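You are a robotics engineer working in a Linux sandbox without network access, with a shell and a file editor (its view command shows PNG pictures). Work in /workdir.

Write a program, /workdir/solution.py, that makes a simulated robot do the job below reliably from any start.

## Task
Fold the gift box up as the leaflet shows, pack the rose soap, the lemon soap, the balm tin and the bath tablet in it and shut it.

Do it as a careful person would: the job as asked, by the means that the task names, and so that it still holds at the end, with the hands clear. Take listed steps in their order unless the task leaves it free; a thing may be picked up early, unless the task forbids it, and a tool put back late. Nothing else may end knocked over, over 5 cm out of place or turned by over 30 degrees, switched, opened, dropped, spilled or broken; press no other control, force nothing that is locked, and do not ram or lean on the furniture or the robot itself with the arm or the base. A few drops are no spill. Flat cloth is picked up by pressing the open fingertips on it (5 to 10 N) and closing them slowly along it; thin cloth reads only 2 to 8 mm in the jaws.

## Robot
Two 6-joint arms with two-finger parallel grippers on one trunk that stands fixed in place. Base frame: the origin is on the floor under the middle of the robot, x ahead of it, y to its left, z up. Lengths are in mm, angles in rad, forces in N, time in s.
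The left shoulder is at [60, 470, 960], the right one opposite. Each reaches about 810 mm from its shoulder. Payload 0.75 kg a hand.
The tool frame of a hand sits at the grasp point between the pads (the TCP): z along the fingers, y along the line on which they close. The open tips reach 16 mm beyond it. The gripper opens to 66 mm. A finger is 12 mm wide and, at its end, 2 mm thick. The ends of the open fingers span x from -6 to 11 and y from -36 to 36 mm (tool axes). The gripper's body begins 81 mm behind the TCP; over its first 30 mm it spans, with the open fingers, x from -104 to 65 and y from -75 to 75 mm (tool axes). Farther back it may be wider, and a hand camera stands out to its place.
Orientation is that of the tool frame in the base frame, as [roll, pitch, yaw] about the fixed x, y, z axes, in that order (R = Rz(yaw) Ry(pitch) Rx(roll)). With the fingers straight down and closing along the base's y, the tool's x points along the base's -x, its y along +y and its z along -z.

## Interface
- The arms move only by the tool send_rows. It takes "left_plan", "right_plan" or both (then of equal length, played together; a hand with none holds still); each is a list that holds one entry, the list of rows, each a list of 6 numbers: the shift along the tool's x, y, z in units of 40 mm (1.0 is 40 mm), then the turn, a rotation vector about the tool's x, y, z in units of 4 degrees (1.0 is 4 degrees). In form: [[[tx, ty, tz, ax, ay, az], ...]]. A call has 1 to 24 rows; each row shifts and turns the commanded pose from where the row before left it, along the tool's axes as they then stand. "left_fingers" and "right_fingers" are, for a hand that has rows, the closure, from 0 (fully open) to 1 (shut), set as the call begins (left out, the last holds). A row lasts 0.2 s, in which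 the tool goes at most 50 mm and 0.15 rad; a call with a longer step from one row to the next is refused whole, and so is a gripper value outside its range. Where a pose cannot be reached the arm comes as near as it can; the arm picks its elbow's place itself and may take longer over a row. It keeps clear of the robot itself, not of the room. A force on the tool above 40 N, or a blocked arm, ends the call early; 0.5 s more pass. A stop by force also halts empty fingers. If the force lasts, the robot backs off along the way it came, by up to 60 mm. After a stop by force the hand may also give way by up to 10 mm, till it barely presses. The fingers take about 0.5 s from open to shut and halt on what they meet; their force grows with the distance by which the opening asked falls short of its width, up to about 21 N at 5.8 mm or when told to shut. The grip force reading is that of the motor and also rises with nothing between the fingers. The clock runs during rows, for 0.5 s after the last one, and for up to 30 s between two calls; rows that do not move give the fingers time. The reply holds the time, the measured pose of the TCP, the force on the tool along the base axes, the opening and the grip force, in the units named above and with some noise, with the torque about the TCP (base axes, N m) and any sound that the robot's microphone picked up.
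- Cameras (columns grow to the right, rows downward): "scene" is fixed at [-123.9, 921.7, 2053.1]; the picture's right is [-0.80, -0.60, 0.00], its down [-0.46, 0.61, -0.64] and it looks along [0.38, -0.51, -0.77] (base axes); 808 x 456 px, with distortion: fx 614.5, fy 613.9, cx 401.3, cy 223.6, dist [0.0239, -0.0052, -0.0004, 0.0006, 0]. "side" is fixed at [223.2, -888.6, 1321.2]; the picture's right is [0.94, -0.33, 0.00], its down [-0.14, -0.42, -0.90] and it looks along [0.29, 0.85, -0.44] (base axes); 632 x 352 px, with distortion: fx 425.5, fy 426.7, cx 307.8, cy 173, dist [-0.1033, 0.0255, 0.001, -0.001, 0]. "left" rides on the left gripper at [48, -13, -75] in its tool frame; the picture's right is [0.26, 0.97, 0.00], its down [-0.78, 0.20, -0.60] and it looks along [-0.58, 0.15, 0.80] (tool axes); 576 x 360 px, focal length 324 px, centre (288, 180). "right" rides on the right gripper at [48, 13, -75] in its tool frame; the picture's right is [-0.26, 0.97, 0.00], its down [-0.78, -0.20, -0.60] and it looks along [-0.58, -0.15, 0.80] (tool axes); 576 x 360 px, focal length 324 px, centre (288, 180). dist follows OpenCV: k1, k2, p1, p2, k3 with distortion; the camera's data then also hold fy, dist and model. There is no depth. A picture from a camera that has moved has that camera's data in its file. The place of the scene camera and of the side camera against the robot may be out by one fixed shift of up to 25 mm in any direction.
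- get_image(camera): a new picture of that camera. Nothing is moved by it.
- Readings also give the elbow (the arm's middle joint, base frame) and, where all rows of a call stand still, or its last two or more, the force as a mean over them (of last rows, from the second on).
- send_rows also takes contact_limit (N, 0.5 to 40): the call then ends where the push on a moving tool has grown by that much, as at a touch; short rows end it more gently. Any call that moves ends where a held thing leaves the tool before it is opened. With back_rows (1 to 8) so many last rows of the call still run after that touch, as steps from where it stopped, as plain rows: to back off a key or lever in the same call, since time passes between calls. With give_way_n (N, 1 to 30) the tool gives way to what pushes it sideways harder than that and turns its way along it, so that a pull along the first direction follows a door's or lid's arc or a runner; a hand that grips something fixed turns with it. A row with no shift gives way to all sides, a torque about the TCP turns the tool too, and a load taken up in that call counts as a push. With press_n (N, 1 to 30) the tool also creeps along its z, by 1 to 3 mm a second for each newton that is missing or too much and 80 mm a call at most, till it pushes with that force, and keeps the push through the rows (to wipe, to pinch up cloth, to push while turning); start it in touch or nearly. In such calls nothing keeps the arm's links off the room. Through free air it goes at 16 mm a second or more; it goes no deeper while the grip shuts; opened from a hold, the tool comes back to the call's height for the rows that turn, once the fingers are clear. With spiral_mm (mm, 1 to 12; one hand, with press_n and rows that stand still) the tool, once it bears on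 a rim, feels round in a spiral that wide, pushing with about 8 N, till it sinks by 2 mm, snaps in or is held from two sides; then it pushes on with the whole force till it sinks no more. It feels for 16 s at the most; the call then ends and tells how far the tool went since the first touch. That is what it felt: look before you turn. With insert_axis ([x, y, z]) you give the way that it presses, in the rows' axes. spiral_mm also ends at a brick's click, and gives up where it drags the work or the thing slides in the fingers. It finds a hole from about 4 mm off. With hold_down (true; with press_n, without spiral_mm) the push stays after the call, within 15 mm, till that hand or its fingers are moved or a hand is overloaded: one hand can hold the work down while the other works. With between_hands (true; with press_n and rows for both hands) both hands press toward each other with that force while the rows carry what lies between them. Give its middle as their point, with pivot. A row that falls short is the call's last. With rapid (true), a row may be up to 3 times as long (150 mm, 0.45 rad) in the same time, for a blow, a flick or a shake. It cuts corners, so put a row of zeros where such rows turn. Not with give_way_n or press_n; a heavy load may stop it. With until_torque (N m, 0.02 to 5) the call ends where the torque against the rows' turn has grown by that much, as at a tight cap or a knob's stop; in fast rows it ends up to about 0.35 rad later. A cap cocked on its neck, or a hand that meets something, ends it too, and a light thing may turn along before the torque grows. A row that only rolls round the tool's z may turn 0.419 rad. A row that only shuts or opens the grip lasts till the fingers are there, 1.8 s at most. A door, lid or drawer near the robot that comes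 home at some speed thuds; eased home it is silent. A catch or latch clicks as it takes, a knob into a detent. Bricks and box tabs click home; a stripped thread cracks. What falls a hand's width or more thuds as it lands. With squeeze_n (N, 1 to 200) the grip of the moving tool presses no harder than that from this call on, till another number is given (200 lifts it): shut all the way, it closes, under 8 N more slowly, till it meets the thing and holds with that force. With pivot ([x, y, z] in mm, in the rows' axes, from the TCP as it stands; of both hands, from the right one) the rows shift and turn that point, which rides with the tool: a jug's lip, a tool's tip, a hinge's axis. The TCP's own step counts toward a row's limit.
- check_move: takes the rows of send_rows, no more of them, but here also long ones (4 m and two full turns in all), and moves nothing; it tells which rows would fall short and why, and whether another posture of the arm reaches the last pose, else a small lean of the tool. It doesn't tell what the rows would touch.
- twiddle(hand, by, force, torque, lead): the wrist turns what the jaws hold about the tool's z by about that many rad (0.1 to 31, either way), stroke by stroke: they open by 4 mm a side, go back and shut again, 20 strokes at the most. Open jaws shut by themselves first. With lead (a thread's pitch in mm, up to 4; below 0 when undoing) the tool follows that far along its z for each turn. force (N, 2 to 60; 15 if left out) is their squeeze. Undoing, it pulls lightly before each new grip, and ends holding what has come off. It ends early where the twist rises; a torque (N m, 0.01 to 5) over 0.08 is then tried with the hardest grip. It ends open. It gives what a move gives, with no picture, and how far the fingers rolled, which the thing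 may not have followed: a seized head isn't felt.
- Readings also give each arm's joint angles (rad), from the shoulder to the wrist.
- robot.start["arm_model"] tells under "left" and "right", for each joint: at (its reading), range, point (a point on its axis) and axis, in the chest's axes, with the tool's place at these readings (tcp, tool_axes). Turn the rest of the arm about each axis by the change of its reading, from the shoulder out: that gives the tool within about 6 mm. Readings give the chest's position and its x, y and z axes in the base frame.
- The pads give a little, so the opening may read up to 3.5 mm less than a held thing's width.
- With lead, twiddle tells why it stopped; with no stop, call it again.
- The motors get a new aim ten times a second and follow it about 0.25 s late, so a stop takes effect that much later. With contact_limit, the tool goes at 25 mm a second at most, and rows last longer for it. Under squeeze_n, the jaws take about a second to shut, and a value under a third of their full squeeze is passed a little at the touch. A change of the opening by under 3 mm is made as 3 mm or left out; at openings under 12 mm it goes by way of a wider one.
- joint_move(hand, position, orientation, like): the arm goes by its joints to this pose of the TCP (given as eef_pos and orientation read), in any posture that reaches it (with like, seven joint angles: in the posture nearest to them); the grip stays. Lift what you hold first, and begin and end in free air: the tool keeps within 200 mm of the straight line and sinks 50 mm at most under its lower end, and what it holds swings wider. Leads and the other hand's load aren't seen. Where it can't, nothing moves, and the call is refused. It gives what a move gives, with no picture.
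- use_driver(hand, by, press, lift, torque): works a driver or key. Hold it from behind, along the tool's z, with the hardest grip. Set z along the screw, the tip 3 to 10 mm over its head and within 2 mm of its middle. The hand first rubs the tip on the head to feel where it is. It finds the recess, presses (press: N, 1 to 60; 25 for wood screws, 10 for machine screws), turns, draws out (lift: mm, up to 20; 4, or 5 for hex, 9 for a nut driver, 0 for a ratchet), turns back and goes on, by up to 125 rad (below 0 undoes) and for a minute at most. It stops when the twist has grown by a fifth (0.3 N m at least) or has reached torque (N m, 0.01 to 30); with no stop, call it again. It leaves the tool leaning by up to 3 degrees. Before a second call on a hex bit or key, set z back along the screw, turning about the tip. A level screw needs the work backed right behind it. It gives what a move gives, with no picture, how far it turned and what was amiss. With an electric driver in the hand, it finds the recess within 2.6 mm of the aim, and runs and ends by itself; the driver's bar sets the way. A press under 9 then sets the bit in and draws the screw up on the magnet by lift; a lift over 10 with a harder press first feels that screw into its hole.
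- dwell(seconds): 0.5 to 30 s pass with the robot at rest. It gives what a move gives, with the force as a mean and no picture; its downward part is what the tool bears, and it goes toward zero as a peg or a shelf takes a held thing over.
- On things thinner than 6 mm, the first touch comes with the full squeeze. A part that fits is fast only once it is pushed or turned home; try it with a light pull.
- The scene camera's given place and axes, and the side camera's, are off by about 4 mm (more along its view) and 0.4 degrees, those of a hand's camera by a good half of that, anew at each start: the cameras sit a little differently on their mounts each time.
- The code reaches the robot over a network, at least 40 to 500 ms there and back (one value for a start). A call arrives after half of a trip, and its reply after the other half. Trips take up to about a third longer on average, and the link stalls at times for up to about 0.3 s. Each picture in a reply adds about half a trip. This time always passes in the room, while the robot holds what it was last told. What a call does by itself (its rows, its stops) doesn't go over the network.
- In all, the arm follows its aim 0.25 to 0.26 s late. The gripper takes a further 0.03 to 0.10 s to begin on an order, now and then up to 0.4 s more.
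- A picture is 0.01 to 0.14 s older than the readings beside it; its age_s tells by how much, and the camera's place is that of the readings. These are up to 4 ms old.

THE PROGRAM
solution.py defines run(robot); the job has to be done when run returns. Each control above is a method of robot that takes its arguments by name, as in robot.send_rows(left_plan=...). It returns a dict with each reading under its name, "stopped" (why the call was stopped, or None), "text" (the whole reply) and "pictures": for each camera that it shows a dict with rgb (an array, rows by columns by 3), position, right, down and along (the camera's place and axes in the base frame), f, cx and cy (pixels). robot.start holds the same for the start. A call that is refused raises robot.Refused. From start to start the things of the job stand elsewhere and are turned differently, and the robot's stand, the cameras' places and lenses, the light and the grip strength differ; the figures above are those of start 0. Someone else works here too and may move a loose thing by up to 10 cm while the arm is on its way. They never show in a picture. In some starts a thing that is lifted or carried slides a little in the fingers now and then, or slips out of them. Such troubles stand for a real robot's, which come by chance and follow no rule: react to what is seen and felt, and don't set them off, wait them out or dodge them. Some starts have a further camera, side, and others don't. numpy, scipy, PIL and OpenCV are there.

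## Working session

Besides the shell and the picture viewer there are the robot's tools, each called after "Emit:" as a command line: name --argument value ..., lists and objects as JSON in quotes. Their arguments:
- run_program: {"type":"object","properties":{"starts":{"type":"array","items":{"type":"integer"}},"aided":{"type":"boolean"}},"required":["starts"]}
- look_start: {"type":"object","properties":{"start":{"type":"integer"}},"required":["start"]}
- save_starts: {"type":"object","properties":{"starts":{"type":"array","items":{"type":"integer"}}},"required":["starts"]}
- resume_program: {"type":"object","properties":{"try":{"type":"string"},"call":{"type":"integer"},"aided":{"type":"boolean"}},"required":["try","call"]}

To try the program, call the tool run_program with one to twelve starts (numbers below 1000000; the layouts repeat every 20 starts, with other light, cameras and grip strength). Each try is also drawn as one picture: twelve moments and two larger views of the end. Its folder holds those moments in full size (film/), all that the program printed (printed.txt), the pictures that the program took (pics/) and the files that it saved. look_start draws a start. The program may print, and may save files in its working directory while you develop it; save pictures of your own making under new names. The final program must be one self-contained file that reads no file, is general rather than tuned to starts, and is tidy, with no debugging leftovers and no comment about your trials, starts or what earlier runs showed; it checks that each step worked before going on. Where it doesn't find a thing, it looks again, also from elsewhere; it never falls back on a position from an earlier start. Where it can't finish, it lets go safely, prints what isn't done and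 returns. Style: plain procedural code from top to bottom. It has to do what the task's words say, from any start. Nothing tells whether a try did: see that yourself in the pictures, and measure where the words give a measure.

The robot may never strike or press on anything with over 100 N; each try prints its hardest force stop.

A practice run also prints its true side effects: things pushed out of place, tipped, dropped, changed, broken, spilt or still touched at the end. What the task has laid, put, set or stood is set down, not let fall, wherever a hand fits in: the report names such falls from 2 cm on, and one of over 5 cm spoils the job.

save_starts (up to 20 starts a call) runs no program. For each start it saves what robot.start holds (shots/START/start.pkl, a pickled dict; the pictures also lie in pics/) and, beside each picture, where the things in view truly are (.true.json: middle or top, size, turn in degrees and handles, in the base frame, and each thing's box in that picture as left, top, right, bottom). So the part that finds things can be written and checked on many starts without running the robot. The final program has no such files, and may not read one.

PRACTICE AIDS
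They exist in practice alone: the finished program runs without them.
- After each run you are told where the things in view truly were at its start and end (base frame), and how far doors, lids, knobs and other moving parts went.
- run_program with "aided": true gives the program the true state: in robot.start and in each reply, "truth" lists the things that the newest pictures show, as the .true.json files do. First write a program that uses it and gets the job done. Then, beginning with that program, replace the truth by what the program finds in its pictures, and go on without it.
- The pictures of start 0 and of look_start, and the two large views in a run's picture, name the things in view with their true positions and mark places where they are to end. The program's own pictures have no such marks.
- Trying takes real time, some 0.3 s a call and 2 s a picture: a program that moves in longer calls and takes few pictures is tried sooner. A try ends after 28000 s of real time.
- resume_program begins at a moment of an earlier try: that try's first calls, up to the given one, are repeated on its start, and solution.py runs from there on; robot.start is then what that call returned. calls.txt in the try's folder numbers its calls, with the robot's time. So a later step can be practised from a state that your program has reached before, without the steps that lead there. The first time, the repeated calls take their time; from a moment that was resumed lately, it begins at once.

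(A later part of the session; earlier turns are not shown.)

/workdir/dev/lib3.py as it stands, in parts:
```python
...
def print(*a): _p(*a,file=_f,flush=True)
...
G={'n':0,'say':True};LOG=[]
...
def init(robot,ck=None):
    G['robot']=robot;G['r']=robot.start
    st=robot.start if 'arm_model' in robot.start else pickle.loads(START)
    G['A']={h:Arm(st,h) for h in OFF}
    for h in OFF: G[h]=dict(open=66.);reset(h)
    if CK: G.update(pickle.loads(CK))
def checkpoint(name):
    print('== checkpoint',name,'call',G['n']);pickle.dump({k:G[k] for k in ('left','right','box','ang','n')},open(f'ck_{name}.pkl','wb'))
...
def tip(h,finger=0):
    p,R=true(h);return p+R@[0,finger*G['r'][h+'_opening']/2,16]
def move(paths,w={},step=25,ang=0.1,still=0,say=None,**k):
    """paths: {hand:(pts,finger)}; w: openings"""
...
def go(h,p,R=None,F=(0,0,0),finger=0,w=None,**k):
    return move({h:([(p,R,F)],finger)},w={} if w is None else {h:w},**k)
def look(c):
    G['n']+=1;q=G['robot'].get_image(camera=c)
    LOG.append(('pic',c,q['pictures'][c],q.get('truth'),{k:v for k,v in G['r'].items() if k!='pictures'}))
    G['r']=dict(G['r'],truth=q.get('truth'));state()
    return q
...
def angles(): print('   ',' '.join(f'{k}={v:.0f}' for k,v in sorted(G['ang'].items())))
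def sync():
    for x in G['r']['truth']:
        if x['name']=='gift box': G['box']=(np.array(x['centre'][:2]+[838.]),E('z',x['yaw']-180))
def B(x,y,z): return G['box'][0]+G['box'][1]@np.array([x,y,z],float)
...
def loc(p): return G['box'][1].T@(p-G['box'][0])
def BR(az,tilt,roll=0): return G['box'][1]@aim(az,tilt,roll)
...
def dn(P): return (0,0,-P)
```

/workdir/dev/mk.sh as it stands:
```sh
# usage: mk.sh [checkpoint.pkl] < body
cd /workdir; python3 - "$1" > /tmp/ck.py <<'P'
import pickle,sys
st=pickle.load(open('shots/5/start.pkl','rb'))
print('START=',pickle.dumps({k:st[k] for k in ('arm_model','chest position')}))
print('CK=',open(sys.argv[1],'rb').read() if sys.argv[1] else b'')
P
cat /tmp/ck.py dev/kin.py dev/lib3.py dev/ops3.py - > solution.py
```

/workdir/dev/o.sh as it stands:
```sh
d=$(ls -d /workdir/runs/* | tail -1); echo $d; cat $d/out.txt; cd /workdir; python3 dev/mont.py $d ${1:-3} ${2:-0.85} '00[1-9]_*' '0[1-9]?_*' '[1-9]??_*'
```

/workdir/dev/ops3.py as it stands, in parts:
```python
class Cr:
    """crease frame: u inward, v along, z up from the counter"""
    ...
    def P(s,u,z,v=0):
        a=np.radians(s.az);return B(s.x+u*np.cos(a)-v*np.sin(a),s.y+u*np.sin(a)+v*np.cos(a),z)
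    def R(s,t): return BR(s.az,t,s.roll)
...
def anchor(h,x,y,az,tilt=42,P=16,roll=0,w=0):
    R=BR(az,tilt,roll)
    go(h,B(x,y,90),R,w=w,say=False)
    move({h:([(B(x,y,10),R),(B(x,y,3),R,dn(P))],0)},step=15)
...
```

```bash
cd /workdir; cat dev/ops3.py; cat dev/vis.py dev/vfit.py
```

```text
class Cr:
    """crease frame: u inward, v along, z up from the counter"""
    def __init__(s,x,y,az,roll,L,name): s.x,s.y,s.az,s.roll,s.L,s.name=x,y,az,roll,L,name;s.fa=-1 if roll<0 else 1
    def P(s,u,z,v=0):
        a=np.radians(s.az);return B(s.x+u*np.cos(a)-v*np.sin(a),s.y+u*np.sin(a)+v*np.cos(a),z)
    def R(s,t): return BR(s.az,t,s.roll)
    def ang(s): return G['ang'].get(s.name,0)
def opened(h): G[h]['open']=G['r'][h+'_opening'];return G[h]['open']
def pinch(h,c,roll=45,sq=14,P=18):
    th=np.radians(c.ang());d=min(20,60-c.L*np.cos(th)) if th<0.2 else 10
    R=c.R(3);fa=c.fa
    go(h,c.P(d,60),R,finger=fa,w=66,say=False,squeeze_n=200)
    move({h:([(c.P(d,8),R),(c.P(d,3),R,dn(P))],fa)},step=12)
    go(h,c.P(d,3),R,dn(P),finger=fa,still=3,squeeze_n=sq,**{h+'_fingers':1})
    if opened(h)<12: return close(h,c,roll,P)
    go(h,c.P(d-2,3),c.R(-18),dn(P),finger=fa,ang=0.05);opened(h)
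    if th>0.1:
        go(h,c.P(2,3),c.R(-roll),dn(P),finger=fa,ang=0.07)
        if opened(h)<14: return close(h,c,roll,P)
    go(h,c.P(2 if th>0.1 else d-2,3),c.R(-10),dn(3),finger=fa,say=False);opened(h)
    go(h,c.P(8 if th>0.1 else d,5),finger=fa,w=66,still=2,say=False)
    go(h,c.P(15,60),R,finger=fa,say=False);look(h);sync();angles()
def close(h,c,roll,P):
    go(h,c.P(4,3),c.R(-roll),dn(P),ang=0.07)
    go(h,c.P(0,4),c.R(10),say=False)
    go(h,c.P(-5,10),w=46,still=2,say=False)
    go(h,c.P(-12,70),c.R(0),say=False);look(h);sync();angles()
def overbend(h,c,d=38,P=14,ws=(25,18,12),rho=48):
    fa=c.fa;R=c.R(2)
    go(h,c.P(d,65),R,finger=fa,w=66,say=False,squeeze_n=200)
    move({h:([(c.P(d,8),R),(c.P(d,3),R,dn(P))],fa)},step=12)
    for t,w in ((0,44),(-20,36),(-38,29)):
        go(h,c.P(d,3),c.R(t),dn(P),finger=fa,w=w,still=1,ang=0.06)
    for i,w in enumerate(ws):
        go(h,c.P(d,3),c.R(-rho),dn(P+3*i),finger=fa,w=w,still=2,ang=0.07)
    go(h,c.P(d,3),c.R(-30),dn(8),finger=fa,w=40,still=2,say=False,ang=0.06)
    go(h,c.P(d,4),c.R(0),finger=fa,w=66,still=2,say=False)
    go(h,c.P(d-8,65),R,finger=fa,say=False);look(h);sync();angles()
def side(h,c):
    for i in range(5):
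        pinch(h,c,sq=14 if c.ang()<25 else 21)
        if c.ang()>52:break
    overbend(h,c)
def drag(h,dx,dy,at=(0,0),R=None,P=14):
    R=BR(0,0,-90) if R is None else R;d=np.array([dx,dy,0.]);u=d/np.linalg.norm(d)*0.3*P+dn(P)
    go(h,B(*at,70),R,w=66,say=False)
    move({h:([(B(*at,8),R),(B(*at,3),R,dn(P)),(B(*at,3),R,u),(B(*at,3)+d,R,u),(B(*at,3)+d,R),(B(*at,70)+d,R)],0)},step=10);look(h);sync()
NEAR=Cr(-76.5,0,0,-90,43,'rs');FAR=Cr(76.5,0,180,90,43,'ls')
def prelift(h,c,d=18,P=12,t0=2.5,sq=12,roll=22):
    R=c.R(t0);fa=c.fa
    go(h,c.P(d,50),R,finger=fa,w=66,say=False,squeeze_n=200)
    move({h:([(c.P(d,8),R),(c.P(d,3),R,dn(P))],fa)},step=12,say=False)
    go(h,c.P(d,3),R,dn(P),finger=fa,still=3,squeeze_n=sq,**{h+'_fingers':1});opened(h)
    go(h,c.P(d-2,3),c.R(-roll),dn(P),finger=fa,ang=0.1);opened(h)
    go(h,c.P(d-2,3),c.R(-roll),dn(P),finger=fa,w=66,still=1,say=False,squeeze_n=200)
    go(h,c.P(d,50),R,finger=fa,say=False);look(h);sync();angles()
def anchor(h,x,y,az,tilt=42,P=16,roll=0,w=0):
    R=BR(az,tilt,roll)
    go(h,B(x,y,90),R,w=w,say=False)
    move({h:([(B(x,y,10),R),(B(x,y,3),R,dn(P))],0)},step=15)
def sweep(h,c,v,lean,top=160,M=lambda t:0.17+0.2*max(0,t-145)/15,N=5,rb=33,steps=(30,50,70,90,110,130,145,160)):
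    """outer finger's pad carries the flap over"""
    fb=-c.fa;R=E('x',0)@G['box'][1]@E('x',lean)@aim(c.az,4,c.roll);th=c.ang();u=c.P(1,0)-c.P(0,0)
    def pt(t,on=1):
        a=np.radians(t);e=np.array([-np.cos(a),np.sin(a)]);n=np.array([np.sin(a),np.cos(a)])
        p=(c.L*e+[0,1.5]-[0,c.L-rb] if t<90 else rb*e+[0,1.5])-1.5*n
        f=on*(n*M(t)/(c.L if t<90 else rb)*1e3-e*N*max(0,1-t/70))
        return c.P(p[0],max(p[1],1.5),v),R,u*f[0]+[0,0,f[1]]
    go(h,c.P(-c.L-6,60,v),R,finger=fb,w=45,say=False)
    go(h,c.P(-c.L-6,1.5,v),R,finger=fb,step=12)
    p,_,f=pt(th);go(h,p,R,u*6,finger=fb,step=4)
    for t in steps:
        if t>th+5: move({h:([pt(a) for a in np.linspace(th,t,4)[1:]],fb)},step=6);th=t
    move({h:([pt(a,k) for a,k in ((140,.6),(120,.3),(100,0),(70,0))]+[(c.P(-25,70,v),R)],fb)},step=10,say=False);look(h);sync();angles()

def ear(h,sx,sy,name,top=140,r=36,tilt=28,steps=(0,45,90,120,140)):
    H=np.array([sx*76.5,sy*78.3,14]);e1=np.array([0,sy,0.]);e2=np.array([-sx,0,0.]);R=BR(-90*sy,tilt,0)
    def pt(t,on=1,rr=r):
        a=np.radians(t);d=np.cos(a)*e1+np.sin(a)*e2;n=-np.sin(a)*e1+np.cos(a)*e2
        return B(*(H+rr*d-6*n)),R,BV(*n)*1.2*on
    t0=G['ang'].get(name,0)-25;p=pt(t0,0)[0]
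    go(h,p+[0,0,60],R,w=0,say=False);go(h,p,R,step=15)
    for t in steps:
        if t>t0: move({h:([pt(a) for a in np.linspace(t0,t,4)[1:]],0)},step=8);t0=t
    p=pt(60,0,r+4)[0]
    move({h:([pt(110,0),pt(85,0),(p,R),(p+[0,0,60],R)],0)},step=12,say=False);look(h);sync();angles()
import numpy as np, cv2
from scipy.spatial.transform import Rotation as Rot

TABLE = 838.0
HALF = 1.5


def mirrored(points):
    return points + [(-x, y) for x, y in reversed(points)]


def blank_panels():
    """Each panel of the flat blank: name -> (parent, point on its crease, crease axis, outline)."""
    panels = {
        'base': (None, None, None, mirrored([(76.5, -81.5), (76.5, 81.5)])),
        'front': ('base', (0, 81.5), (1, 0), mirrored([(76.5, 81.5), (76.5, 124.6)])),
        'top': ('front', (0, 124.6), (1, 0), mirrored([(73.5, 124.6), (73.5, 131.2)])),
        'inner': ('top', (0, 131.2), (1, 0), mirrored([(73.5, 131.2), (70.5, 171.5), (60, 171.5), (58, 174.3),
                                                      (27, 174.3), (25, 171.5)])),
        'back': ('base', (0, -81.5), (-1, 0), mirrored([(76.5, -124.7), (76.5, -81.5)])),
        'lid': ('back', (0, -124.7), (-1, 0), mirrored([(72, -278), (72, -124.7)])),
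        'flap': ('lid', (0, -278), (-1, 0), mirrored([(55, -312), (66, -278)])),
    }
    for tag, s in (('far', 1), ('near', -1)):
        def side(points):
            return [(s * x, y) for x, y in points][::s]
        panels[tag] = ('base', (s * 76.5, 0), (0, -s), side([(76.5, -78.3), (119.5, -78.3), (119.5, 78.3), (76.5, 78.3)]))
        panels[tag + '_fore'] = (tag, (0, 78.3), (1, 0), side([(79.5, 78.3), (118, 78.3), (118, 115), (106.5, 133.5), (79.5, 133.5)]))
        panels[tag + '_aft'] = (tag, (0, -78.3), (-1, 0), side([(79.5, -129), (106.5, -129), (118, -110), (118, -78.3), (79.5, -78.3)]))
        panels[tag + '_wing'] = ('lid', (s * 72, 0), (0, -s), side([(72, -271), (106.5, -258), (106.5, -170), (99, -154), (90.5, -141),
                                                                  (82, -134), (72, -131)]))
    return panels


PANELS = blank_panels()
NAMES = list(PANELS)
SLOTS = [[(s * 24, 72.5), (s * 24, 77.5), (s * 61, 77.5), (s * 61, 72.5)][::s] for s in (1, -1)]


def label_map():
    labels = np.full((2200, 1200), -1, np.int16)
    for i, poly in [(i, PANELS[n][3]) for i, n in enumerate(NAMES)] + [(-1, s) for s in SLOTS]:
        cv2.fillPoly(labels, [np.round((np.array(poly) + (150, 340)) * 64).astype(np.int32)], i, shift=4)
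    return labels


LABELS = label_map()


def label_at(x, y):
    return LABELS[np.clip(np.round((y + 340) * 4), 0, 2199).astype(int), np.clip(np.round((x + 150) * 4), 0, 1199).astype(int)]


def cut_edges():
    """Samples along the cut edges: panel index, flat point, outward normal."""
    out = []
    for i, poly in [(i, PANELS[n][3]) for i, n in enumerate(NAMES)] + [(0, s) for s in SLOTS]:
        for a, b in zip(np.array(poly, float), np.roll(np.array(poly, float), -1, 0)):
            length = np.linalg.norm(b - a)
            n = np.array([b[1] - a[1], a[0] - b[0]]) / length
            count = int(round((length - 2) / 3))
            for k in range(count):
                p = a + (b - a) * (1 + (length - 2) * (k + 0.5) / count) / length
                if label_at(*(p + n)) < 0:
                    out.append([i, *p, *n])
    out = np.array(out)
    return out[:, 0].astype(int), np.c_[out[:, 1:3], 0 * out[:, 0]], np.c_[out[:, 3:5], 0 * out[:, 0]]


EDGE_PANEL, EDGE_POINT, EDGE_NORMAL = cut_edges()


def rot(v):
    return cv2.Rodrigues(np.array(v, float))[0]


def frames(R, t, angles):
    """Rotation and shift that take each panel from the flat blank to its place."""
    out = {'base': (R, t)}
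    for name, (parent, point, axis, _) in PANELS.items():
        if parent:
            Rp, tp = out[parent]
            Q = rot(np.radians(angles.get(name, 0)) * np.array([*axis, 0]))
            c = np.array([*point, 0])
            out[name] = (Rp @ Q, tp + Rp @ (c - Q @ c))
    return np.array([out[n][0] for n in NAMES]), np.array([out[n][1] for n in NAMES])


def project(cam, P):
    d = P - cam['position']
    z = np.maximum(d @ cam['along'], 1)
    x, y = d @ cam['right'] / z, d @ cam['down'] / z
    if 'dist' in cam:
        k1, k2, p1, p2, k3 = cam['dist']
        r = np.minimum(x * x + y * y, 1.5)
        s = 1 + k1 * r + k2 * r * r + k3 * r ** 3
        x, y = x * s + 2 * p1 * x * y + p2 * (r + 2 * x * x), y * s + p1 * (r + 2 * y * y) + 2 * p2 * x * y
    return np.stack([cam['f'] * x + cam['cx'] - 0.5, cam.get('fy', cam['f']) * y + cam['cy'] - 0.5], -1)


def first_hit(Rs, ts, eye, P):
    """Where the rays from eye through P first meet card, as a share of the way to P (inf if nowhere)."""
    best = np.full(len(P), np.inf)
    for i in range(len(NAMES)):
        o, d = (eye - ts[i]) @ Rs[i], (P - eye) @ Rs[i]
        k = (np.sign(o[2]) * HALF - o[2]) / np.where(np.abs(d[:, 2]) < 1e-9, 1e-9, d[:, 2])
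        hit = (k > 0) & (label_at(o[0] + k * d[:, 0], o[1] + k * d[:, 1]) == i)
        best = np.where(hit, np.minimum(best, k), best)
    return best


def teal_maps(rgb):
    """How much teal each pixel holds, and its brightness."""
    f = cv2.GaussianBlur(rgb.astype(np.float32), (0, 0), 0.7)
    r, g, b = f[..., 0], f[..., 1], f[..., 2]
    return (g + b) / 2 - r - 1.5 * np.maximum(np.abs(g - b) - 0.15 * g, 0), g


def sample(image, uv):
    return cv2.remap(image, uv[..., 0].astype(np.float32), uv[..., 1].astype(np.float32), cv2.INTER_LINEAR, borderMode=cv2.BORDER_REPLICATE)


def seen_edges(cam, Rs, ts):
    """The outline samples that should show in a picture: panel, flat point, pixel, outward pixel normal, and whether a cut edge lies beyond."""
    R, t, eye = Rs[EDGE_PANEL], ts[EDGE_PANEL], cam['position']
    mid = np.einsum('nij,nj->ni', R, EDGE_POINT) + t
    out = np.einsum('nij,nj->ni', R, EDGE_NORMAL)
    view = eye - mid
    far = np.linalg.norm(view, axis=1)
    facing = np.einsum('ni,ni->n', view, R[:, :, 2]) / far
    flat = EDGE_POINT + np.outer(np.sign(facing), [0, 0, HALF])
    P = np.einsum('nij,nj->ni', R, flat) + t
    uv = project(cam, P)
    along = project(cam, P + np.cross(R[:, :, 2], out)) - uv
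    normal = along[:, ::-1] * (1, -1) / (np.linalg.norm(along, axis=1)[:, None] + 1e-9)
    gain = np.einsum('ni,ni->n', project(cam, P + out) - uv, normal)
    normal *= np.sign(gain)[:, None]
    step = np.clip(2.0 / (np.abs(gain) + 1e-6), 0, 8)[:, None]
    band = np.einsum('ni,ni->n', view, out) / far * 2 * HALF * cam['f'] / far
    h, w = cam['rgb'].shape[:2]
    ok = (np.abs(facing) > 0.12) & (uv > 5).all(1) & (uv < (w - 6, h - 6)).all(1) & ((P - eye) @ cam['along'] > 30)
    ok &= first_hit(Rs, ts, eye, P - step * out) > 1 - 1.5 / far
    behind = first_hit(Rs, ts, eye, P + step * out)
    ok &= (behind > 1 - 1.5 / far) & (np.isinf(behind) | (band > 1.5))
    return EDGE_PANEL[ok], flat[ok], uv[ok], normal[ok], band[ok] > 1.5


def edge_profiles(maps, uv, normal, cut, reach):
    """For each sample and each offset along its normal, how strongly teal ends there."""
    offsets = np.arange(-reach - 4, reach + 4.01, 0.5)
    at = uv[:, None] + offsets[None, :, None] * normal[:, None]
    teal, light = sample(maps[0], at), sample(maps[1], at)
    n = len(offsets) - 16
    inside, outside = (teal[:, 2:2 + n] + teal[:, 5:5 + n]) / 2, teal[:, 11:11 + n]
    level = (light[:, 2:2 + n] + light[:, 5:5 + n]) / 2 + 8
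    drop = (teal[:, 6:6 + n] - teal[:, 10:10 + n]) / level
    good = (inside / level > 0.2) & (outside < 0.55 * inside) & (level > 32)
    good &= cut[:, None] | (light[:, 14:14 + n] > 0.5 * level)
    return offsets[8:8 + n], np.where(good, np.clip(drop, 0, None), 0)


def match_edges(maps, uv, normal, cut, reach):
    offsets, score = edge_profiles(maps, uv, normal, cut, reach)
    k = np.argmax(score * (1 - 0.5 * (offsets / (reach + 1)) ** 2), 1)
    rows = np.arange(len(k))
    near = np.clip(k[:, None] + np.arange(-2, 3), 0, len(offsets) - 1)
    weight = score[rows[:, None], near] ** 2 + 1e-9
    return (weight * offsets[near]).sum(1) / weight.sum(1), score[rows, k] > 0.07
import sys;sys.path.insert(0,'/workdir/dev')
from vis import *
def fit_cam(cam,tcp,R0,t0,ang,free=(),reaches=(50,35,25,16,10,6,4,3,3)):
    """box fixed; solve the hand's error (shift, turn about tcp) and free angles"""
    maps=teal_maps(cam['rgb']);x=np.zeros(6+len(free));sig=np.array([8,8,8,.07,.07,.07]+[20]*len(free))
    def st(x):
        Q=rot(x[3:6]);c=dict(cam,position=tcp+x[:3]+Q@(cam['position']-tcp),right=Q@cam['right'],down=Q@cam['down'],along=Q@cam['along'])
        a=dict(ang);a.update({n:ang.get(n,0)+v for n,v in zip(free,x[6:])})
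        return c,frames(R0,t0,a)
    for reach in reaches:
        c,(Rs,ts)=st(x);pi,fl,uv,nr,cut=seen_edges(c,Rs,ts)
        if len(pi)<10:return None
        off,ok=match_edges(maps,uv,nr,cut,reach);n=len(pi)
        if ok.sum()<10:return None
        pi,fl,tg,nr=pi[ok],fl[ok],(uv+off[:,None]*nr)[ok],nr[ok]
        def res(x):
            c,(Rs,ts)=st(x);return np.einsum('ni,ni->n',project(c,np.einsum('nij,nj->ni',Rs[pi],fl)+ts[pi])-tg,nr)
        for it in range(4):
            r=res(x);J=np.array([(res(x+1e-3*sig*e)-r)/1e-3 for e in np.eye(len(x))]).T
            s=max(0.7,reach/5);w=1/(1+(r/s)**2)/(s*s)/4
            H=J.T@(w[:,None]*J)+np.eye(len(x));x=x-sig*np.linalg.solve(H,J.T@(w*r)+x/sig)
    return x,sig*np.sqrt(np.diag(np.linalg.inv(H))),(np.abs(r)<1.5).sum(),n,np.sqrt(np.mean(r[np.abs(r)<2]**2)),st(x),(pi,fl,tg,r,nr)
def draw(cam,Rs,ts,tg=None,sc=2):
    im=cv2.resize(cam['rgb'][...,::-1],None,fx=sc,fy=sc,interpolation=cv2.INTER_CUBIC)
    for u in seen_edges(cam,Rs,ts)[2]: cv2.circle(im,tuple(int(v) for v in np.round((u+.5)*sc-.5)),1,(0,0,255),-1)
    return im
```

View /workdir/start0/pics/000_scene.png

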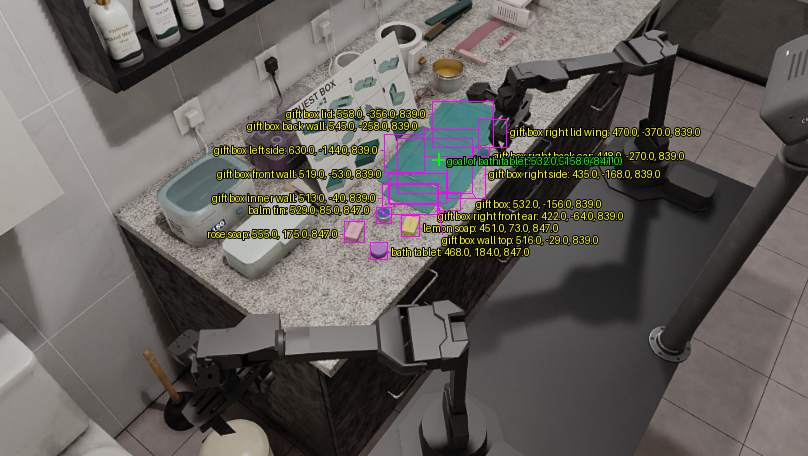

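```bash
cd /workdir; tail -30 runs/025_start5/out.txt; tail -5 runs/025_start5/calls.txt | cut -c1-200; head -3 runs/025_start5/calls.txt | cut -c1-200; cat dev/mont.py; cat shots/5/pics/000_scene.true.json | head -c 3500; ls pics v
```

```text
r [  82 -114   14] e[-1  1 -1] F[ 5  1 -1] o0  | 375,-87 y1 lbe=15 ls=86 
r [  55 -108   14] e[-3  4 -1] F[ 5  1 -1] o0  | 375,-87 y1 lbe=53 ls=90 
r [ 40 -84  14] e[-3  4 -1] F[-2 -3  0] o0  | 375,-87 y1 lbe=92 ls=78 
r [ 42 -65  14] e[-2  3 -1] F[-4 -2  1] o0  | 375,-87 y1 lbe=118 
r [ 49 -55  14] e[-1  2 -1] F[-4 -2  0] o0  | 375,-87 y1 lbe=135 ls=74 
    lbe=68 lfe=-6 ls=72 rbe=-20 rfe=-20 rs=80
r [-106  -99   14] e[-1  1  0] F[0 0 2] o0  | 375,-87 y1 rbe=-12 rs=76 
r [ -83 -114   14] e[ 1  1 -1] F[-4 -1  2] o0  | 376,-87 y1 rbe=19 rs=82 
r [ -55 -108   14] e[-2  2 -1] F[-3 -1  1] o0  | 376,-87 y1 rbe=48 rs=89 
r [-40 -84  14] e[-3  2 -1] F[-2 -3 -1] o0  | 376,-87 y1 rbe=92 rs=80 
r [-42 -65  14] e[-3  3 -1] F[-1 -3  1] o0  | 376,-87 y1 rbe=124 
r [-49 -55  14] e[-4  2 -1] F[-2 -2  0] o0  | 376,-87 y1 rbe=142 rs=76 
    lbe=68 lfe=-6 ls=72 rbe=72 rfe=-20 rs=76
== checkpoint bears call 73
r [  0 -25   3] e[-2  2  5] F[-3 -7 31] o0  | 370,-71 y1 
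l [100 106  14] e[2 1 4] F[ 0 -1  2] o0  | 371,-70 y1 
l [ 83 114  14] e[-1 -4  4] F[ 6 -4  0] o0  | 371,-70 y1 lfe=12 ls=86 
l [ 55 108  14] e[ 0 -3  4] F[ 6 -3 -2] o0  | 371,-70 y1 lfe=47 ls=92 
l [40 84 14] e[-2  0  0] F[-4  5  1] o0  | 371,-70 y1 lfe=90 ls=78 
l [42 65 14] e[0 2 1] F[-3  5  0] o0  | 371,-70 y1 lfe=116 ls=76 
l [49 55 14] e[2 2 2] F[-5  4  0] o0  | 371,-70 y1 lfe=134 ls=72 
    lbe=68 lfe=68 ls=72 rbe=72 rfe=-20 rs=76
l [-106   99   14] e[-4 -1  6] F[-4  4 12] o0  | 371,-70 y1 
l [-82 114  14] e[ 3  4 -2] F[-3  3  2] o0  | 371,-70 y1 rfe=19 rs=83 
l [-55 108  14] e[-1  2 -3] F[-3  2  1] o0  | 371,-70 y1 rfe=46 rs=88 
l [-40  84  14] e[-1  2 -2] F[-2  5  0] o0  | 371,-70 y1 rfe=86 rs=81 
l [-42  65  14] e[-3  2 -2] F[-2  4  1] o0  | 371,-70 y1 rfe=115 rs=78 
l [-49  55  14] e[-4  2 -2] F[-1  3  1] o0  | 371,-70 y1 rfe=134 rs=74 
    lbe=68 lfe=68 ls=72 rbe=72 rfe=68 rs=74
== checkpoint ears call 95
93 155.8 s send_rows
94 158.7 s send_rows
95 158.8 s get_image
96 159.0 s get_image
97 159.2 s get_image
1 2.1 s send_rows
2 2.2 s get_image
3 6.2 s send_rows
import cv2,numpy as np,sys,glob,os
# mont.py run_dir out cols scale files...
d=sys.argv[1];cols=int(sys.argv[2]);sc=float(sys.argv[3]);pat=sys.argv[4:]
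fs=[]
for p in pat: fs+=sorted(glob.glob(f'{d}/pics/{p}.png'))
ims=[]
for f in fs:
    im=cv2.imread(f)
    if 'left' in os.path.basename(f) or 'right' in os.path.basename(f): im=cv2.rotate(im,cv2.ROTATE_180)
    im=cv2.resize(im,(int(576*sc),int(576*sc*im.shape[0]/im.shape[1])),interpolation=cv2.INTER_CUBIC if sc>1 else cv2.INTER_AREA)
    o=np.zeros((int(360*sc),int(576*sc),3),np.uint8);o[:im.shape[0]]=im[:o.shape[0]]
    cv2.putText(o,os.path.basename(f)[:-4],(4,16),0,0.55,(0,255,255),2);ims.append(o)
while len(ims)%cols: ims.append(np.zeros_like(ims[0]))
cv2.imwrite('/workdir/v/a.png',np.vstack([np.hstack(ims[i:i+cols]) for i in range(0,len(ims),cols)]))
print(len(fs))
{"time_s": 0.0, "things": [{"name": "gift box", "centre": [410.0, -100.0, 839.0], "size": [153.0, 163.0, 3.0], "yaw": 180.0, "tilt": 0, "foot_top_z": [838.0, 841.0], "box": [386, 228, 492, 298]}, {"name": "rose soap", "centre": [441.0, 216.0, 847.0], "size": [52.0, 36.0, 18.0], "yaw": -105.0, "tilt": 0, "foot_top_z": [838.0, 856.0], "box": [398, 162, 414, 179]}, {"name": "gift box inside", "top": [410.0, -102.0, 841.0], "size": [126.0, 126.0], "yaw": 180.0}, {"name": "lemon soap", "centre": [341.0, 139.0, 847.0], "size": [52.0, 36.0, 18.0], "yaw": -80.0, "tilt": 0, "foot_top_z": [838.0, 856.0], "box": [360, 183, 383, 204]}, {"name": "balm tin", "centre": [426.0, 142.0, 847.0], "size": [41.0, 41.0, 18.0], "yaw": -7.0, "tilt": 0, "foot_top_z": [838.0, 856.0], "box": [400, 179, 418, 196]}, {"name": "bath tablet", "centre": [355.0, 224.0, 847.0], "size": [42.0, 42.0, 18.0], "yaw": -4.0, "tilt": 0, "foot_top_z": [838.0, 856.0], "box": [362, 166, 378, 181]}, {"name": "gift box right front ear", "centre": [312.0, 5.0, 839.0], "handles": [[316.0, 26.0, 839.0]], "moves": "turns", "axis": [1.0, 0.0, 0.0], "pivot":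 [311.0, -22.0, 839.0], "now": -0.0, "shut_open": [90.0, 0.0], "box": [363, 224, 385, 244]}, {"name": "gift box right side", "centre": [312.0, -100.0, 839.0], "moves": "turns", "axis": [0.0, 1.0, 0.0], "pivot": [333.0, -100.0, 839.0], "now": 0.0, "shut_open": [90.0, 0.0], "box": [365, 241, 409, 302]}, {"name": "gift box front wall", "centre": [410.0, 3.0, 839.0], "moves": "turns", "axis": [1.0, 0.0, 0.0], "pivot": [410.0, -19.0, 839.0], "now": -0.0, "shut_open": [90.0, 0.0], "box": [380, 215, 459, 240]}, {"name": "gift box wall top", "centre": [410.0, 28.0, 839.0], "moves": "turns", "axis": [1.0, 0.0, 0.0], "pivot": [410.0, 24.0, 839.0], "now": 0.0, "shut_open": [90.0, 0.0], "box": [382, 214, 450, 227]}, {"name": "gift box inner wall", "centre": [410.0, 52.0, 839.0], "handles": [[410.0, 65.0, 839.0]], "moves": "turns", "axis": [1.0, 0.0, 0.0], "pivot": [410.0, 31.0, 839.0], "now": 0.0, "shut_open": [90.0, 0.0], "box": [378, 203, 449, 224]}, {"name": "gift box right back ear", "centre": [312.0, -203.0, 839.0], "handles": [[316.0, -221.0, 839.0]], "moves": "turns", "axis": [-1.0, 0.0, 0.0], "pivot": [311.0, -179.0, 839.0], "now": 0.0, "shut_open": [90.0, 0.0], "box": [386, 296, 416, 322]}, {"name": "UV steriliser start button", "centre": [543.0, 300.0, 868.0], "handles": [[542.0, 300.0, 868.0]], "moves": "slides", "axis": [1.0, 0.0, 0.0], "now": -0.0, "shut_open": [0.0, 2.0], "box": [434, 137, 437, 145]}, {"name": "gift box back wall", "centre": [410.0, -204.0, 839.0], "moves": "turns", "axis": [-1.0, 0.0, 0.0], "pivot": [410.0, -182.0, 839.0], "now": -0.0, "shut_open": [90.0, 0.0], "box": [409, 281, 502, 317]}, {"name": "gift box left front ear", "centre": [508.0, 5.0, 839.0], "handles": [[499.0, 26.0, 839.0]], "moves": "turns", "axis": [1.0, 0.0, 0.0], "pivot": [509.0, -22.0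, 839.0], "now": -0.0, "shut_open": [90.0, 0.0], "box": [451, 210, 478, 229]}, {"name": "gift box left side", "centre": [508.0, -100.0, 839.0], "moves": "turns", "axis": [0.0, -1.0, 0.0], "pivot": [487.0, -100.0, 839.0], "now": 0.0, "shut_open": [90.0, 0.0], "box": [459, 225, 513, 281]}]}pics:

v:
a.png
blank.png
sc0.png
sc12.png
sc16.png
sc4.png
sc8.png
```

```bash
cd /workdir; cat >> dev/ops3.py <<'E'
FRONT=Cr(0,81.5,-90,-90,90,'fw')
def lift(h,c,v=0,tilt=12,lean=0,N=4,M=0.17,steps=(8,20,40,60,80),w=45,drop=10,P=3):
    fb=-c.fa;u=c.P(1,0)-c.P(0,0);R=Rot.from_rotvec(u*np.radians(lean)).as_matrix()@c.R(tilt);th=0
    def pt(t,on=1):
        a=np.radians(t);e=np.array([-np.cos(a),np.sin(a)]);n=np.array([np.sin(a),np.cos(a)])
        p=c.L*e+[0,-drop*min(1,t/60)]
        f=on*(n*M*min(1,t/15)/c.L*1e3-e*N*max(0,1-t/70))
        return c.P(p[0],p[1],v),R,u*f[0]+[0,0,f[1]]
    go(h,c.P(-c.L-8,50,v),R,finger=fb,w=w,say=False)
    move({h:([(c.P(-c.L-8,6,v),R),(c.P(-c.L-8,0,v),R,dn(P))],fb)},step=12)
    go(h,c.P(-c.L,0,v),R,u*(N+0.7*P)+dn(P),finger=fb,step=3,still=1)
    go(h,c.P(-c.L,0,v),R,u*N,finger=fb,step=3)
    for t in steps: move({h:([pt(a) for a in np.linspace(th,t,4)[1:]],fb)},step=6);th=t
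    return pt
E
sh dev/mk.sh runs/025_start5/ck_ears.pkl <<'E'
def run(robot):
    init(robot);look('scene');sync();angles()
    print(loc(tip('right')),loc(tip('left')))
    go('right',B(0,-25,40),BR(80,38));go('right',B(0,-30,60),BR(90,45))
    anchor('right',0,-30,90,45,P=14)
    c=FRONT;h='left'
    pt=lift(h,c);look('side');look('left');look('right')
    move({h:([pt(60,0),pt(40,0),(c.P(-85,110),None)],1)},step=10);look('scene');angles()
    checkpoint('fa')
E
```

```text
(no output)
```

Emit:
resume_program --try "025_start5" --call 95 --aided true

```text
start 5: the program ran to its end; ended at 185 s after 19 calls; force stops 0; side effects: guest box is still touched; picture: runs/026_start5/film.png
truly, at the start (base frame, mm): gift box middle [410.0, -100.0, 839.0], turned 180.0 degrees; rose soap middle [441.0, 216.0, 847.0], turned -105.0 degrees; gift box inside top [410.0, -102.0, 841.0], turned 180.0 degrees; lemon soap middle [341.0, 139.0, 847.0], turned -80.0 degrees; balm tin middle [426.0, 142.0, 847.0], turned -7.0 degrees; bath tablet middle [355.0, 224.0, 847.0], turned -4.0 degrees; gift box right front ear middle [312.0, 5.0, 839.0], turned to -0.0 degrees (shut 90.0, open 0.0); gift box right side middle [312.0, -100.0, 839.0], turned to 0.0 degrees (shut 90.0, open 0.0); gift box front wall middle [410.0, 3.0, 839.0], turned to -0.0 degrees (shut 90.0, open 0.0); gift box wall top middle [410.0, 28.0, 839.0], turned to 0.0 degrees (shut 90.0, open 0.0); gift box inner wall middle [410.0, 52.0, 839.0], turned to 0.0 degrees (shut 90.0, open 0.0); gift box right back ear middle [312.0, -203.0, 839.0], turned to 0.0 degrees (shut 90.0, open 0.0); UV steriliser start button middle [543.0, 300.0, 868.0], slid to -0.0 (shut 0.0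, open 2.0); gift box back wall middle [410.0, -204.0, 839.0], turned to -0.0 degrees (shut 90.0, open 0.0); gift box left front ear middle [508.0, 5.0, 839.0], turned to -0.0 degrees (shut 90.0, open 0.0); gift box left side middle [508.0, -100.0, 839.0], turned to 0.0 degrees (shut 90.0, open 0.0)
truly, at the end (base frame, mm): gift box middle [370.0, -70.0, 839.0], turned -179.0 degrees; rose soap middle [441.0, 216.0, 847.0], turned -105.0 degrees; gift box inside top [370.0, -72.0, 841.0], turned -179.0 degrees; lemon soap middle [341.0, 139.0, 847.0], turned -80.0 degrees; balm tin middle [426.0, 142.0, 847.0], turned -7.0 degrees; bath tablet middle [355.0, 224.0, 847.0], turned -4.0 degrees; gift box back wall middle [372.0, -173.0, 839.0], turned to 0.0 degrees (shut 90.0, open 0.0); gift box right back ear middle [312.0, -157.0, 866.0], turned to 71.8 degrees (shut 90.0, open 0.0); gift box left back ear middle [434.0, -156.0, 867.0], turned to 67.8 degrees (shut 90.0, open 0.0); gift box left side middle [453.0, -68.0, 860.0], turned to 71.7 degrees (shut 90.0, open 0.0); gift box right side middle [287.0, -72.0, 860.0], turned to 74.1 degrees (shut 90.0, open 0.0); gift box inner wall middle [366.0, 83.0, 839.0], turned to 0.0 degrees (shut 90.0, open 0.0); gift box left front ear middle [427.0, 20.0, 868.0], turned to 67.5 degrees (shut 90.0, open 0.0); gift box wall top middle [366.0, 58.0, 840.0], turned to -0.0 degrees (shut 90.0, open 0.0); gift box right front ear middle [309.0, 17.0, 867.0], turned to 67.5 degrees (shut 90.0, open 0.0); gift box front wall middle [367.0, 33.0, 840.0], turned to 0.0 degrees (shut 90.0, open 0.0)
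truly, parts that move: gift box right front ear turns from 90 (shut) to 0 (open) degrees: -0 at the start, -32.3 to 134.1 on the way, 67.5 at the end; gift box right side turns from 90 (shut) to 0 (open) degrees: 0 at the start, 0 to 148.7 on the way, 74.1 at the end; gift box front wall turns from 90 (shut) to 0 (open) degrees: -0 at the start, -0 to 0.1 on the way, 0 at the end; gift box wall top turns from 90 (shut) to 0 (open) degrees: 0 at the start, 0 to 0 on the way, -0 at the end; gift box inner wall turns from 90 (shut) to 0 (open) degrees: 0 at the start, 0 to 0 on the way, 0 at the end; gift box right back ear turns from 90 (shut) to 0 (open) degrees: 0 at the start, -32.2 to 141.9 on the way, 71.8 at the end; UV steriliser start button slides from 0 (shut) to 2 (open) mm: -0 at the start, -0 to -0 on the way, -0 at the end; gift box back wall turns from 90 (shut) to 0 (open) degrees: -0 at the start, -0 to -0 on the way, 0 at the end
```

```bash
cd /workdir; sh dev/o.sh 3 0.85
```

```text
/workdir/runs/026_start5
    lbe=68 lfe=68 ls=72 rbe=72 rfe=68 rs=74
[  3.  -40.    8.5] [-44.7 106.9  70.7]
r [  0 -25  40] e[-2  1  0] F[ 1 -1 -2] o0  | 369,-70 y1 
r [  0 -30  60] e[-1  1 -1] F[-3 -2  0] o0  | 369,-70 y1 
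r [  0 -30   3] e[-2  0  6] F[-5 -4 26] o0  | 369,-70 y1 
l [  0 180   0] e[ 1 -2  3] F[ 0 -1  8] o44  | 369,-70 y1 
l [  0 172   0] e[-10 -11  -1] F[-2  4  0] o45  | 370,-70 y1 
l [  0 172   0] e[-10 -12   0] F[-1  2  0] o45  | 370,-70 y1 
l [  0 171  11] e[-10 -11   2] F[ 0  0 -2] o45  | 370,-70 y1 
l [  0 166  27] e[-9 -9  2] F[ 0  0 -2] o45  | 370,-70 y1 
l [  0 150  51] e[-6 -4  0] F[-2  4  0] o45  | 370,-70 y1 
l [  0 126  68] e[-4 -3  1] F[-3  3 -1] o45  | 370,-70 y1 
l [ 0 97 79] e[-5 -4  1] F[-3  4  0] o45  | 370,-70 y1 
l [  0 166 110] e[-1  2 -2] F[ 0  0 -3] o45  | 370,-70 y1 
    lbe=68 lfe=68 ls=72 rbe=72 rfe=68 rs=74
== checkpoint fa call 114
6
```

View /workdir/v/a.png

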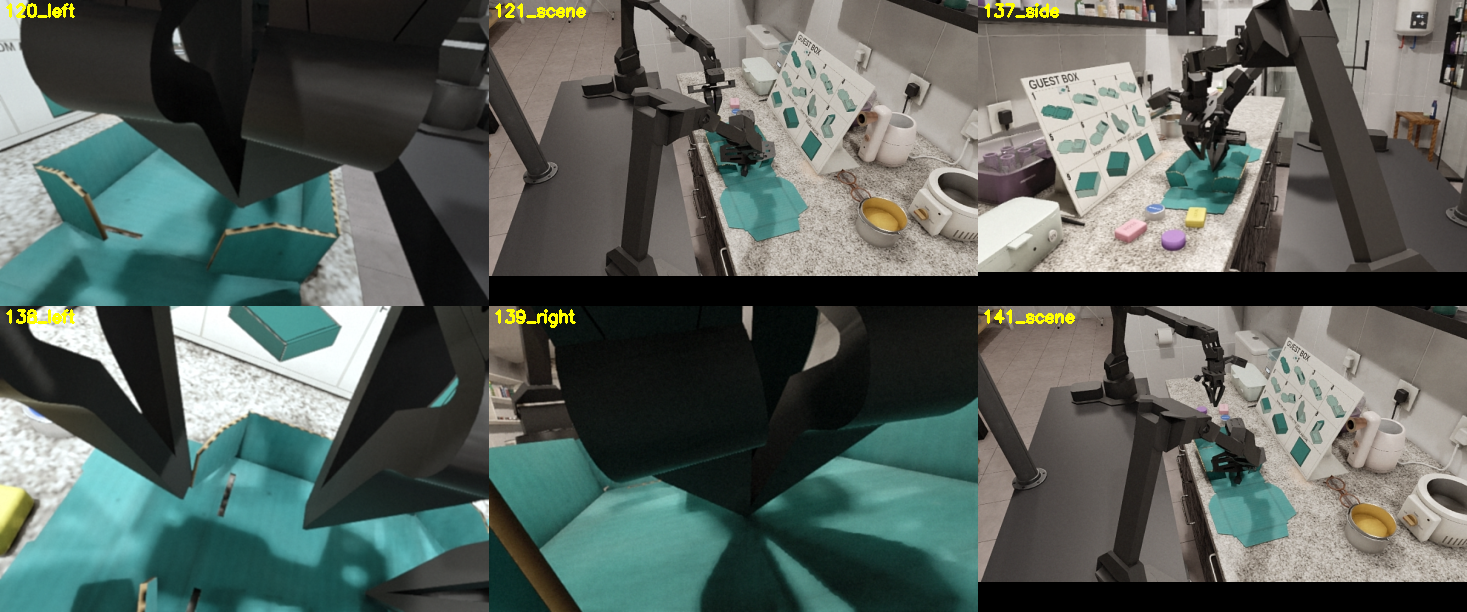

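```bash
cd /workdir; python3 - <<'E'
s=open('dev/ops3.py').read()
s=s[:s.index('def lift(')]+'''
def other(h): return 'left' if h=='right' else 'right'
def held(h):
    p,R=G[h]['want'];return p+R@[0,0,16],R
def lift(h,c,v=0,tilt=12,lean=0,N=6,M=0.17,steps=(8,20,40,60,80),w=45,drop=10,P=8,PA=16):
    fb=-c.fa;u=c.P(1,0)-c.P(0,0);R=Rot.from_rotvec(u*np.radians(lean)).as_matrix()@c.R(tilt);th=0;o=other(h);pa,Ra=held(o)
    go(h,c.P(-c.L-12,50,v),R,finger=fb,w=w,say=False)
    move({h:([(c.P(-c.L-12,6,v),R),(c.P(-c.L-12,0,v),R,dn(P+4))],fb)},step=12)
    z0=loc(tip(h,fb))[2]
    move({h:([(c.P(-c.L-12,z0,v),R,u*0.7*P+dn(P)),(c.P(-c.L,z0,v),R,u*(N+0.7*P)+dn(P))],fb),o:([(pa,Ra,dn(PA)),(pa,Ra,dn(PA)-u*N*0.7)],0)},step=4,still=1)
    du=(tip(h,fb)-c.P(-c.L,0))@u;print('z0',z0,'du',du)
    def pt(t,on=1):
        a=np.radians(t);e=np.array([-np.cos(a),np.sin(a)]);n=np.array([np.sin(a),np.cos(a)])
        p=c.L*e+[du*max(0,1-t/60),z0-drop*min(1,t/60)]
        f=on*(n*M*min(1,t/15)/c.L*1e3-e*N*max(0,1-t/70))
        return c.P(p[0],p[1],v),R,u*f[0]+[0,0,f[1]]
    move({h:([pt(0)],fb)},step=3)
    for t in steps: move({h:([pt(a) for a in np.linspace(th,t,4)[1:]],fb),o:([(pa,Ra,dn(PA)-0.7*u*(pt(t)[2]@u))],0)},step=6);th=t
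    return pt
'''
open('dev/ops3.py','w').write(s)
E
sh dev/mk.sh runs/025_start5/ck_ears.pkl <<'E'
def run(robot):
    init(robot);look('scene');sync();angles()
    go('right',B(0,-25,40),BR(80,38),say=False);go('right',B(0,-30,60),BR(90,45),say=False)
    anchor('right',0,-30,90,45,P=14)
    c=FRONT;h='left'
    pt=lift(h,c,PA=14);look('side');look('left')
    move({h:([pt(60,0),pt(40,0),(c.P(-85,110),None)],1)},step=10);look('side');angles()
    checkpoint('fa')
E
```

```text
(no output)
```

Emit:
resume_program --try "025_start5" --call 95 --aided true

```text
start 5: the program ran to its end; ended at 187 s after 18 calls; force stops 0; side effects: guest box is still touched; picture: runs/027_start5/film.png
truly, at the start (base frame, mm): gift box middle [410.0, -100.0, 839.0], turned 180.0 degrees; rose soap middle [441.0, 216.0, 847.0], turned -105.0 degrees; gift box inside top [410.0, -102.0, 841.0], turned 180.0 degrees; lemon soap middle [341.0, 139.0, 847.0], turned -80.0 degrees; balm tin middle [426.0, 142.0, 847.0], turned -7.0 degrees; bath tablet middle [355.0, 224.0, 847.0], turned -4.0 degrees; gift box right front ear middle [312.0, 5.0, 839.0], turned to -0.0 degrees (shut 90.0, open 0.0); gift box right side middle [312.0, -100.0, 839.0], turned to 0.0 degrees (shut 90.0, open 0.0); gift box front wall middle [410.0, 3.0, 839.0], turned to -0.0 degrees (shut 90.0, open 0.0); gift box wall top middle [410.0, 28.0, 839.0], turned to 0.0 degrees (shut 90.0, open 0.0); gift box inner wall middle [410.0, 52.0, 839.0], turned to 0.0 degrees (shut 90.0, open 0.0); gift box right back ear middle [312.0, -203.0, 839.0], turned to 0.0 degrees (shut 90.0, open 0.0); UV steriliser start button middle [543.0, 300.0, 868.0], slid to -0.0 (shut 0.0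, open 2.0); gift box back wall middle [410.0, -204.0, 839.0], turned to -0.0 degrees (shut 90.0, open 0.0); gift box left front ear middle [508.0, 5.0, 839.0], turned to -0.0 degrees (shut 90.0, open 0.0); gift box left side middle [508.0, -100.0, 839.0], turned to 0.0 degrees (shut 90.0, open 0.0)
truly, at the end (base frame, mm): gift box middle [369.0, -70.0, 839.0], turned -179.0 degrees; rose soap middle [441.0, 216.0, 847.0], turned -105.0 degrees; gift box inside top [369.0, -72.0, 841.0], turned -179.0 degrees; lemon soap middle [339.0, 142.0, 847.0], turned -79.0 degrees; balm tin middle [426.0, 142.0, 847.0], turned -7.0 degrees; bath tablet middle [355.0, 224.0, 847.0], turned -4.0 degrees; gift box back wall middle [372.0, -173.0, 839.0], turned to 0.0 degrees (shut 90.0, open 0.0); gift box right back ear middle [311.0, -157.0, 866.0], turned to 71.8 degrees (shut 90.0, open 0.0); gift box left back ear middle [433.0, -156.0, 867.0], turned to 67.8 degrees (shut 90.0, open 0.0); gift box right side middle [287.0, -72.0, 860.0], turned to 74.0 degrees (shut 90.0, open 0.0); gift box left side middle [452.0, -68.0, 860.0], turned to 71.7 degrees (shut 90.0, open 0.0); gift box inner wall middle [365.0, 83.0, 840.0], turned to -0.0 degrees (shut 90.0, open 0.0); gift box left front ear middle [426.0, 20.0, 868.0], turned to 67.5 degrees (shut 90.0, open 0.0); gift box wall top middle [366.0, 58.0, 840.0], turned to -0.0 degrees (shut 90.0, open 0.0); gift box right front ear middle [309.0, 17.0, 867.0], turned to 67.5 degrees (shut 90.0, open 0.0); gift box front wall middle [367.0, 33.0, 840.0], turned to 0.0 degrees (shut 90.0, open 0.0)
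truly, parts that move: gift box right front ear turns from 90 (shut) to 0 (open) degrees: -0 at the start, -0 to 69.6 on the way, 67.5 at the end; gift box right side turns from 90 (shut) to 0 (open) degrees: 0 at the start, 0 to 74.1 on the way, 74 at the end; gift box front wall turns from 90 (shut) to 0 (open) degrees: -0 at the start, -0 to -0 on the way, 0 at the end; gift box wall top turns from 90 (shut) to 0 (open) degrees: 0 at the start, 0 to 0 on the way, -0 at the end; gift box inner wall turns from 90 (shut) to 0 (open) degrees: 0 at the start, 0 to 0 on the way, -0 at the end; gift box right back ear turns from 90 (shut) to 0 (open) degrees: 0 at the start, 0 to 71.8 on the way, 71.8 at the end; UV steriliser start button slides from 0 (shut) to 2 (open) mm: -0 at the start, -0 to -0 on the way, -0 at the end; gift box back wall turns from 90 (shut) to 0 (open) degrees: -0 at the start, -0 to -0 on the way, 0 at the end
```

```bash
cd /workdir; sed -i "s/'00\[1-9\]_\*' .*/\$(cd \$d\/pics; ls *.png | sort | tail -\${3:-3} | sed 's\/.png\/\/')/" dev/o.sh; cat dev/o.sh; sh dev/o.sh 3 0.85 3
```

```text
d=$(ls -d /workdir/runs/* | tail -1); echo $d; cat $d/out.txt; cd /workdir; python3 dev/mont.py $d ${1:-3} ${2:-0.85} $(cd $d/pics; ls *.png | sort | tail -${3:-3} | sed 's/.png//')
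/workdir/runs/027_start5
    lbe=68 lfe=68 ls=72 rbe=72 rfe=68 rs=74
r [  0 -30   3] e[-1  0  6] F[-4 -5 26] o0  | 369,-70 y1 
l [  0 184   0] e[ 2 -3  6] F[ 3 -3 21] o44  | 369,-70 y1 
l [  0 172   6] e[-25 -22  -5] F[-2  3  0] o45 r [  0 -30   3] e[-1  1  6] F[ 0 -1 23] o0  | 369,-70 y1 rfe=70 
z0 5.683377357811537 du 21.526717949823656
l [  0 150   6] e[-12 -14   3] F[-2  3 -1] o45  | 369,-70 y1 rfe=68 
l [  0 152  17] e[-11 -15   5] F[ 2 -2 -2] o45 r [  0 -30   3] e[-8  8  7] F[-1 -1 22] o0  | 369,-70 y1 
l [  0 152  33] e[-11 -12   4] F[ 0  0 -3] o45 r [  0 -30   3] e[-8  8  7] F[-2  0 23] o0  | 369,-70 y1 
l [  0 143  57] e[-7 -7  3] F[-2  3  0] o45 r [  0 -30   3] e[-8  8  6] F[-2 -1 23] o0  | 369,-70 y1 
l [  0 126  74] e[-5 -4  1] F[-2  4 -1] o45 r [  0 -30   3] e[-5  6  7] F[-1 -1 24] o0  | 369,-70 y1 
l [ 0 97 84] e[-5 -4  1] F[-3  4 -1] o45 r [  0 -30   3] e[-5  6  7] F[-2 -1 24] o0  | 369,-70 y1 
l [  0 166 110] e[-2  1 -2] F[ 0  0 -3] o45  | 369,-70 y1 
    lbe=68 lfe=68 ls=72 rbe=72 rfe=68 rs=74
== checkpoint fa call 113
3
```

View /workdir/v/a.png

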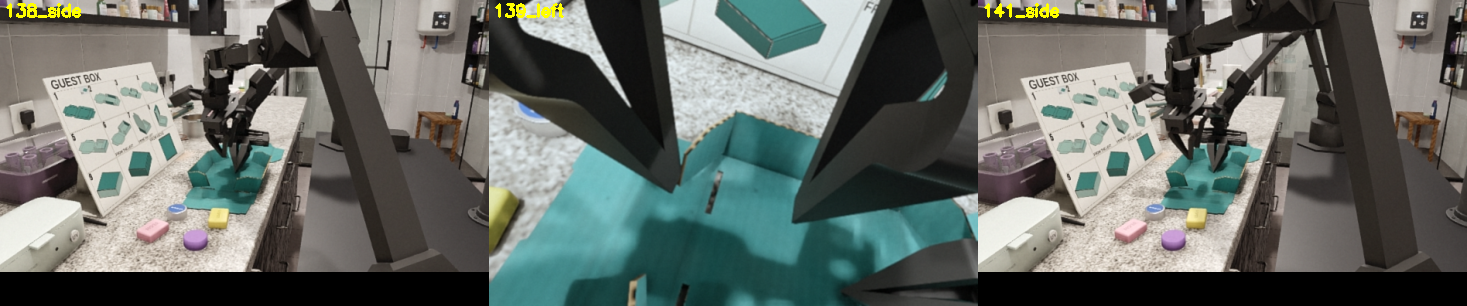

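```bash
cd /workdir; python3 - <<'E'
s=open('dev/ops3.py').read()
s=s.replace("""    move({h:([(c.P(-c.L-12,z0,v),R,u*0.7*P+dn(P)),(c.P(-c.L,z0,v),R,u*(N+0.7*P)+dn(P))],fb),o:([(pa,Ra,dn(PA)),(pa,Ra,dn(PA)-u*N*0.7)],0)},step=4,still=1)
""","""    move({h:([(c.P(-c.L-10,z0,v),R,u*0.5*P+dn(P)),(c.P(-c.L+3,z0,v),R,u*0.5*P+dn(P))],fb)},step=4,still=1)
    move({h:([(c.P(-c.L,z0,v),R,u*(N+0.5*P)+dn(P))],fb),o:([(pa,Ra,dn(PA)-u*N*0.5)],0)},step=4,still=1)
""").replace("c.L-12","c.L-10").replace("-0.7*u*","-0.5*u*")
open('dev/ops3.py','w').write(s)
E
sh dev/mk.sh runs/025_start5/ck_ears.pkl <<'E'
def run(robot):
    init(robot);look('scene');sync();angles()
    go('right',B(0,-25,40),BR(80,38),say=False);go('right',B(0,-30,60),BR(90,45),say=False)
    anchor('right',0,-30,90,45,P=14)
    c=FRONT;h='left'
    pt=lift(h,c,PA=14,v=12);look('side');look('left')
    move({h:([pt(60,0),pt(40,0),(c.P(-85,110),None)],1)},step=10);look('side');angles()
    checkpoint('fa')
E
```

```text
(no output)
```

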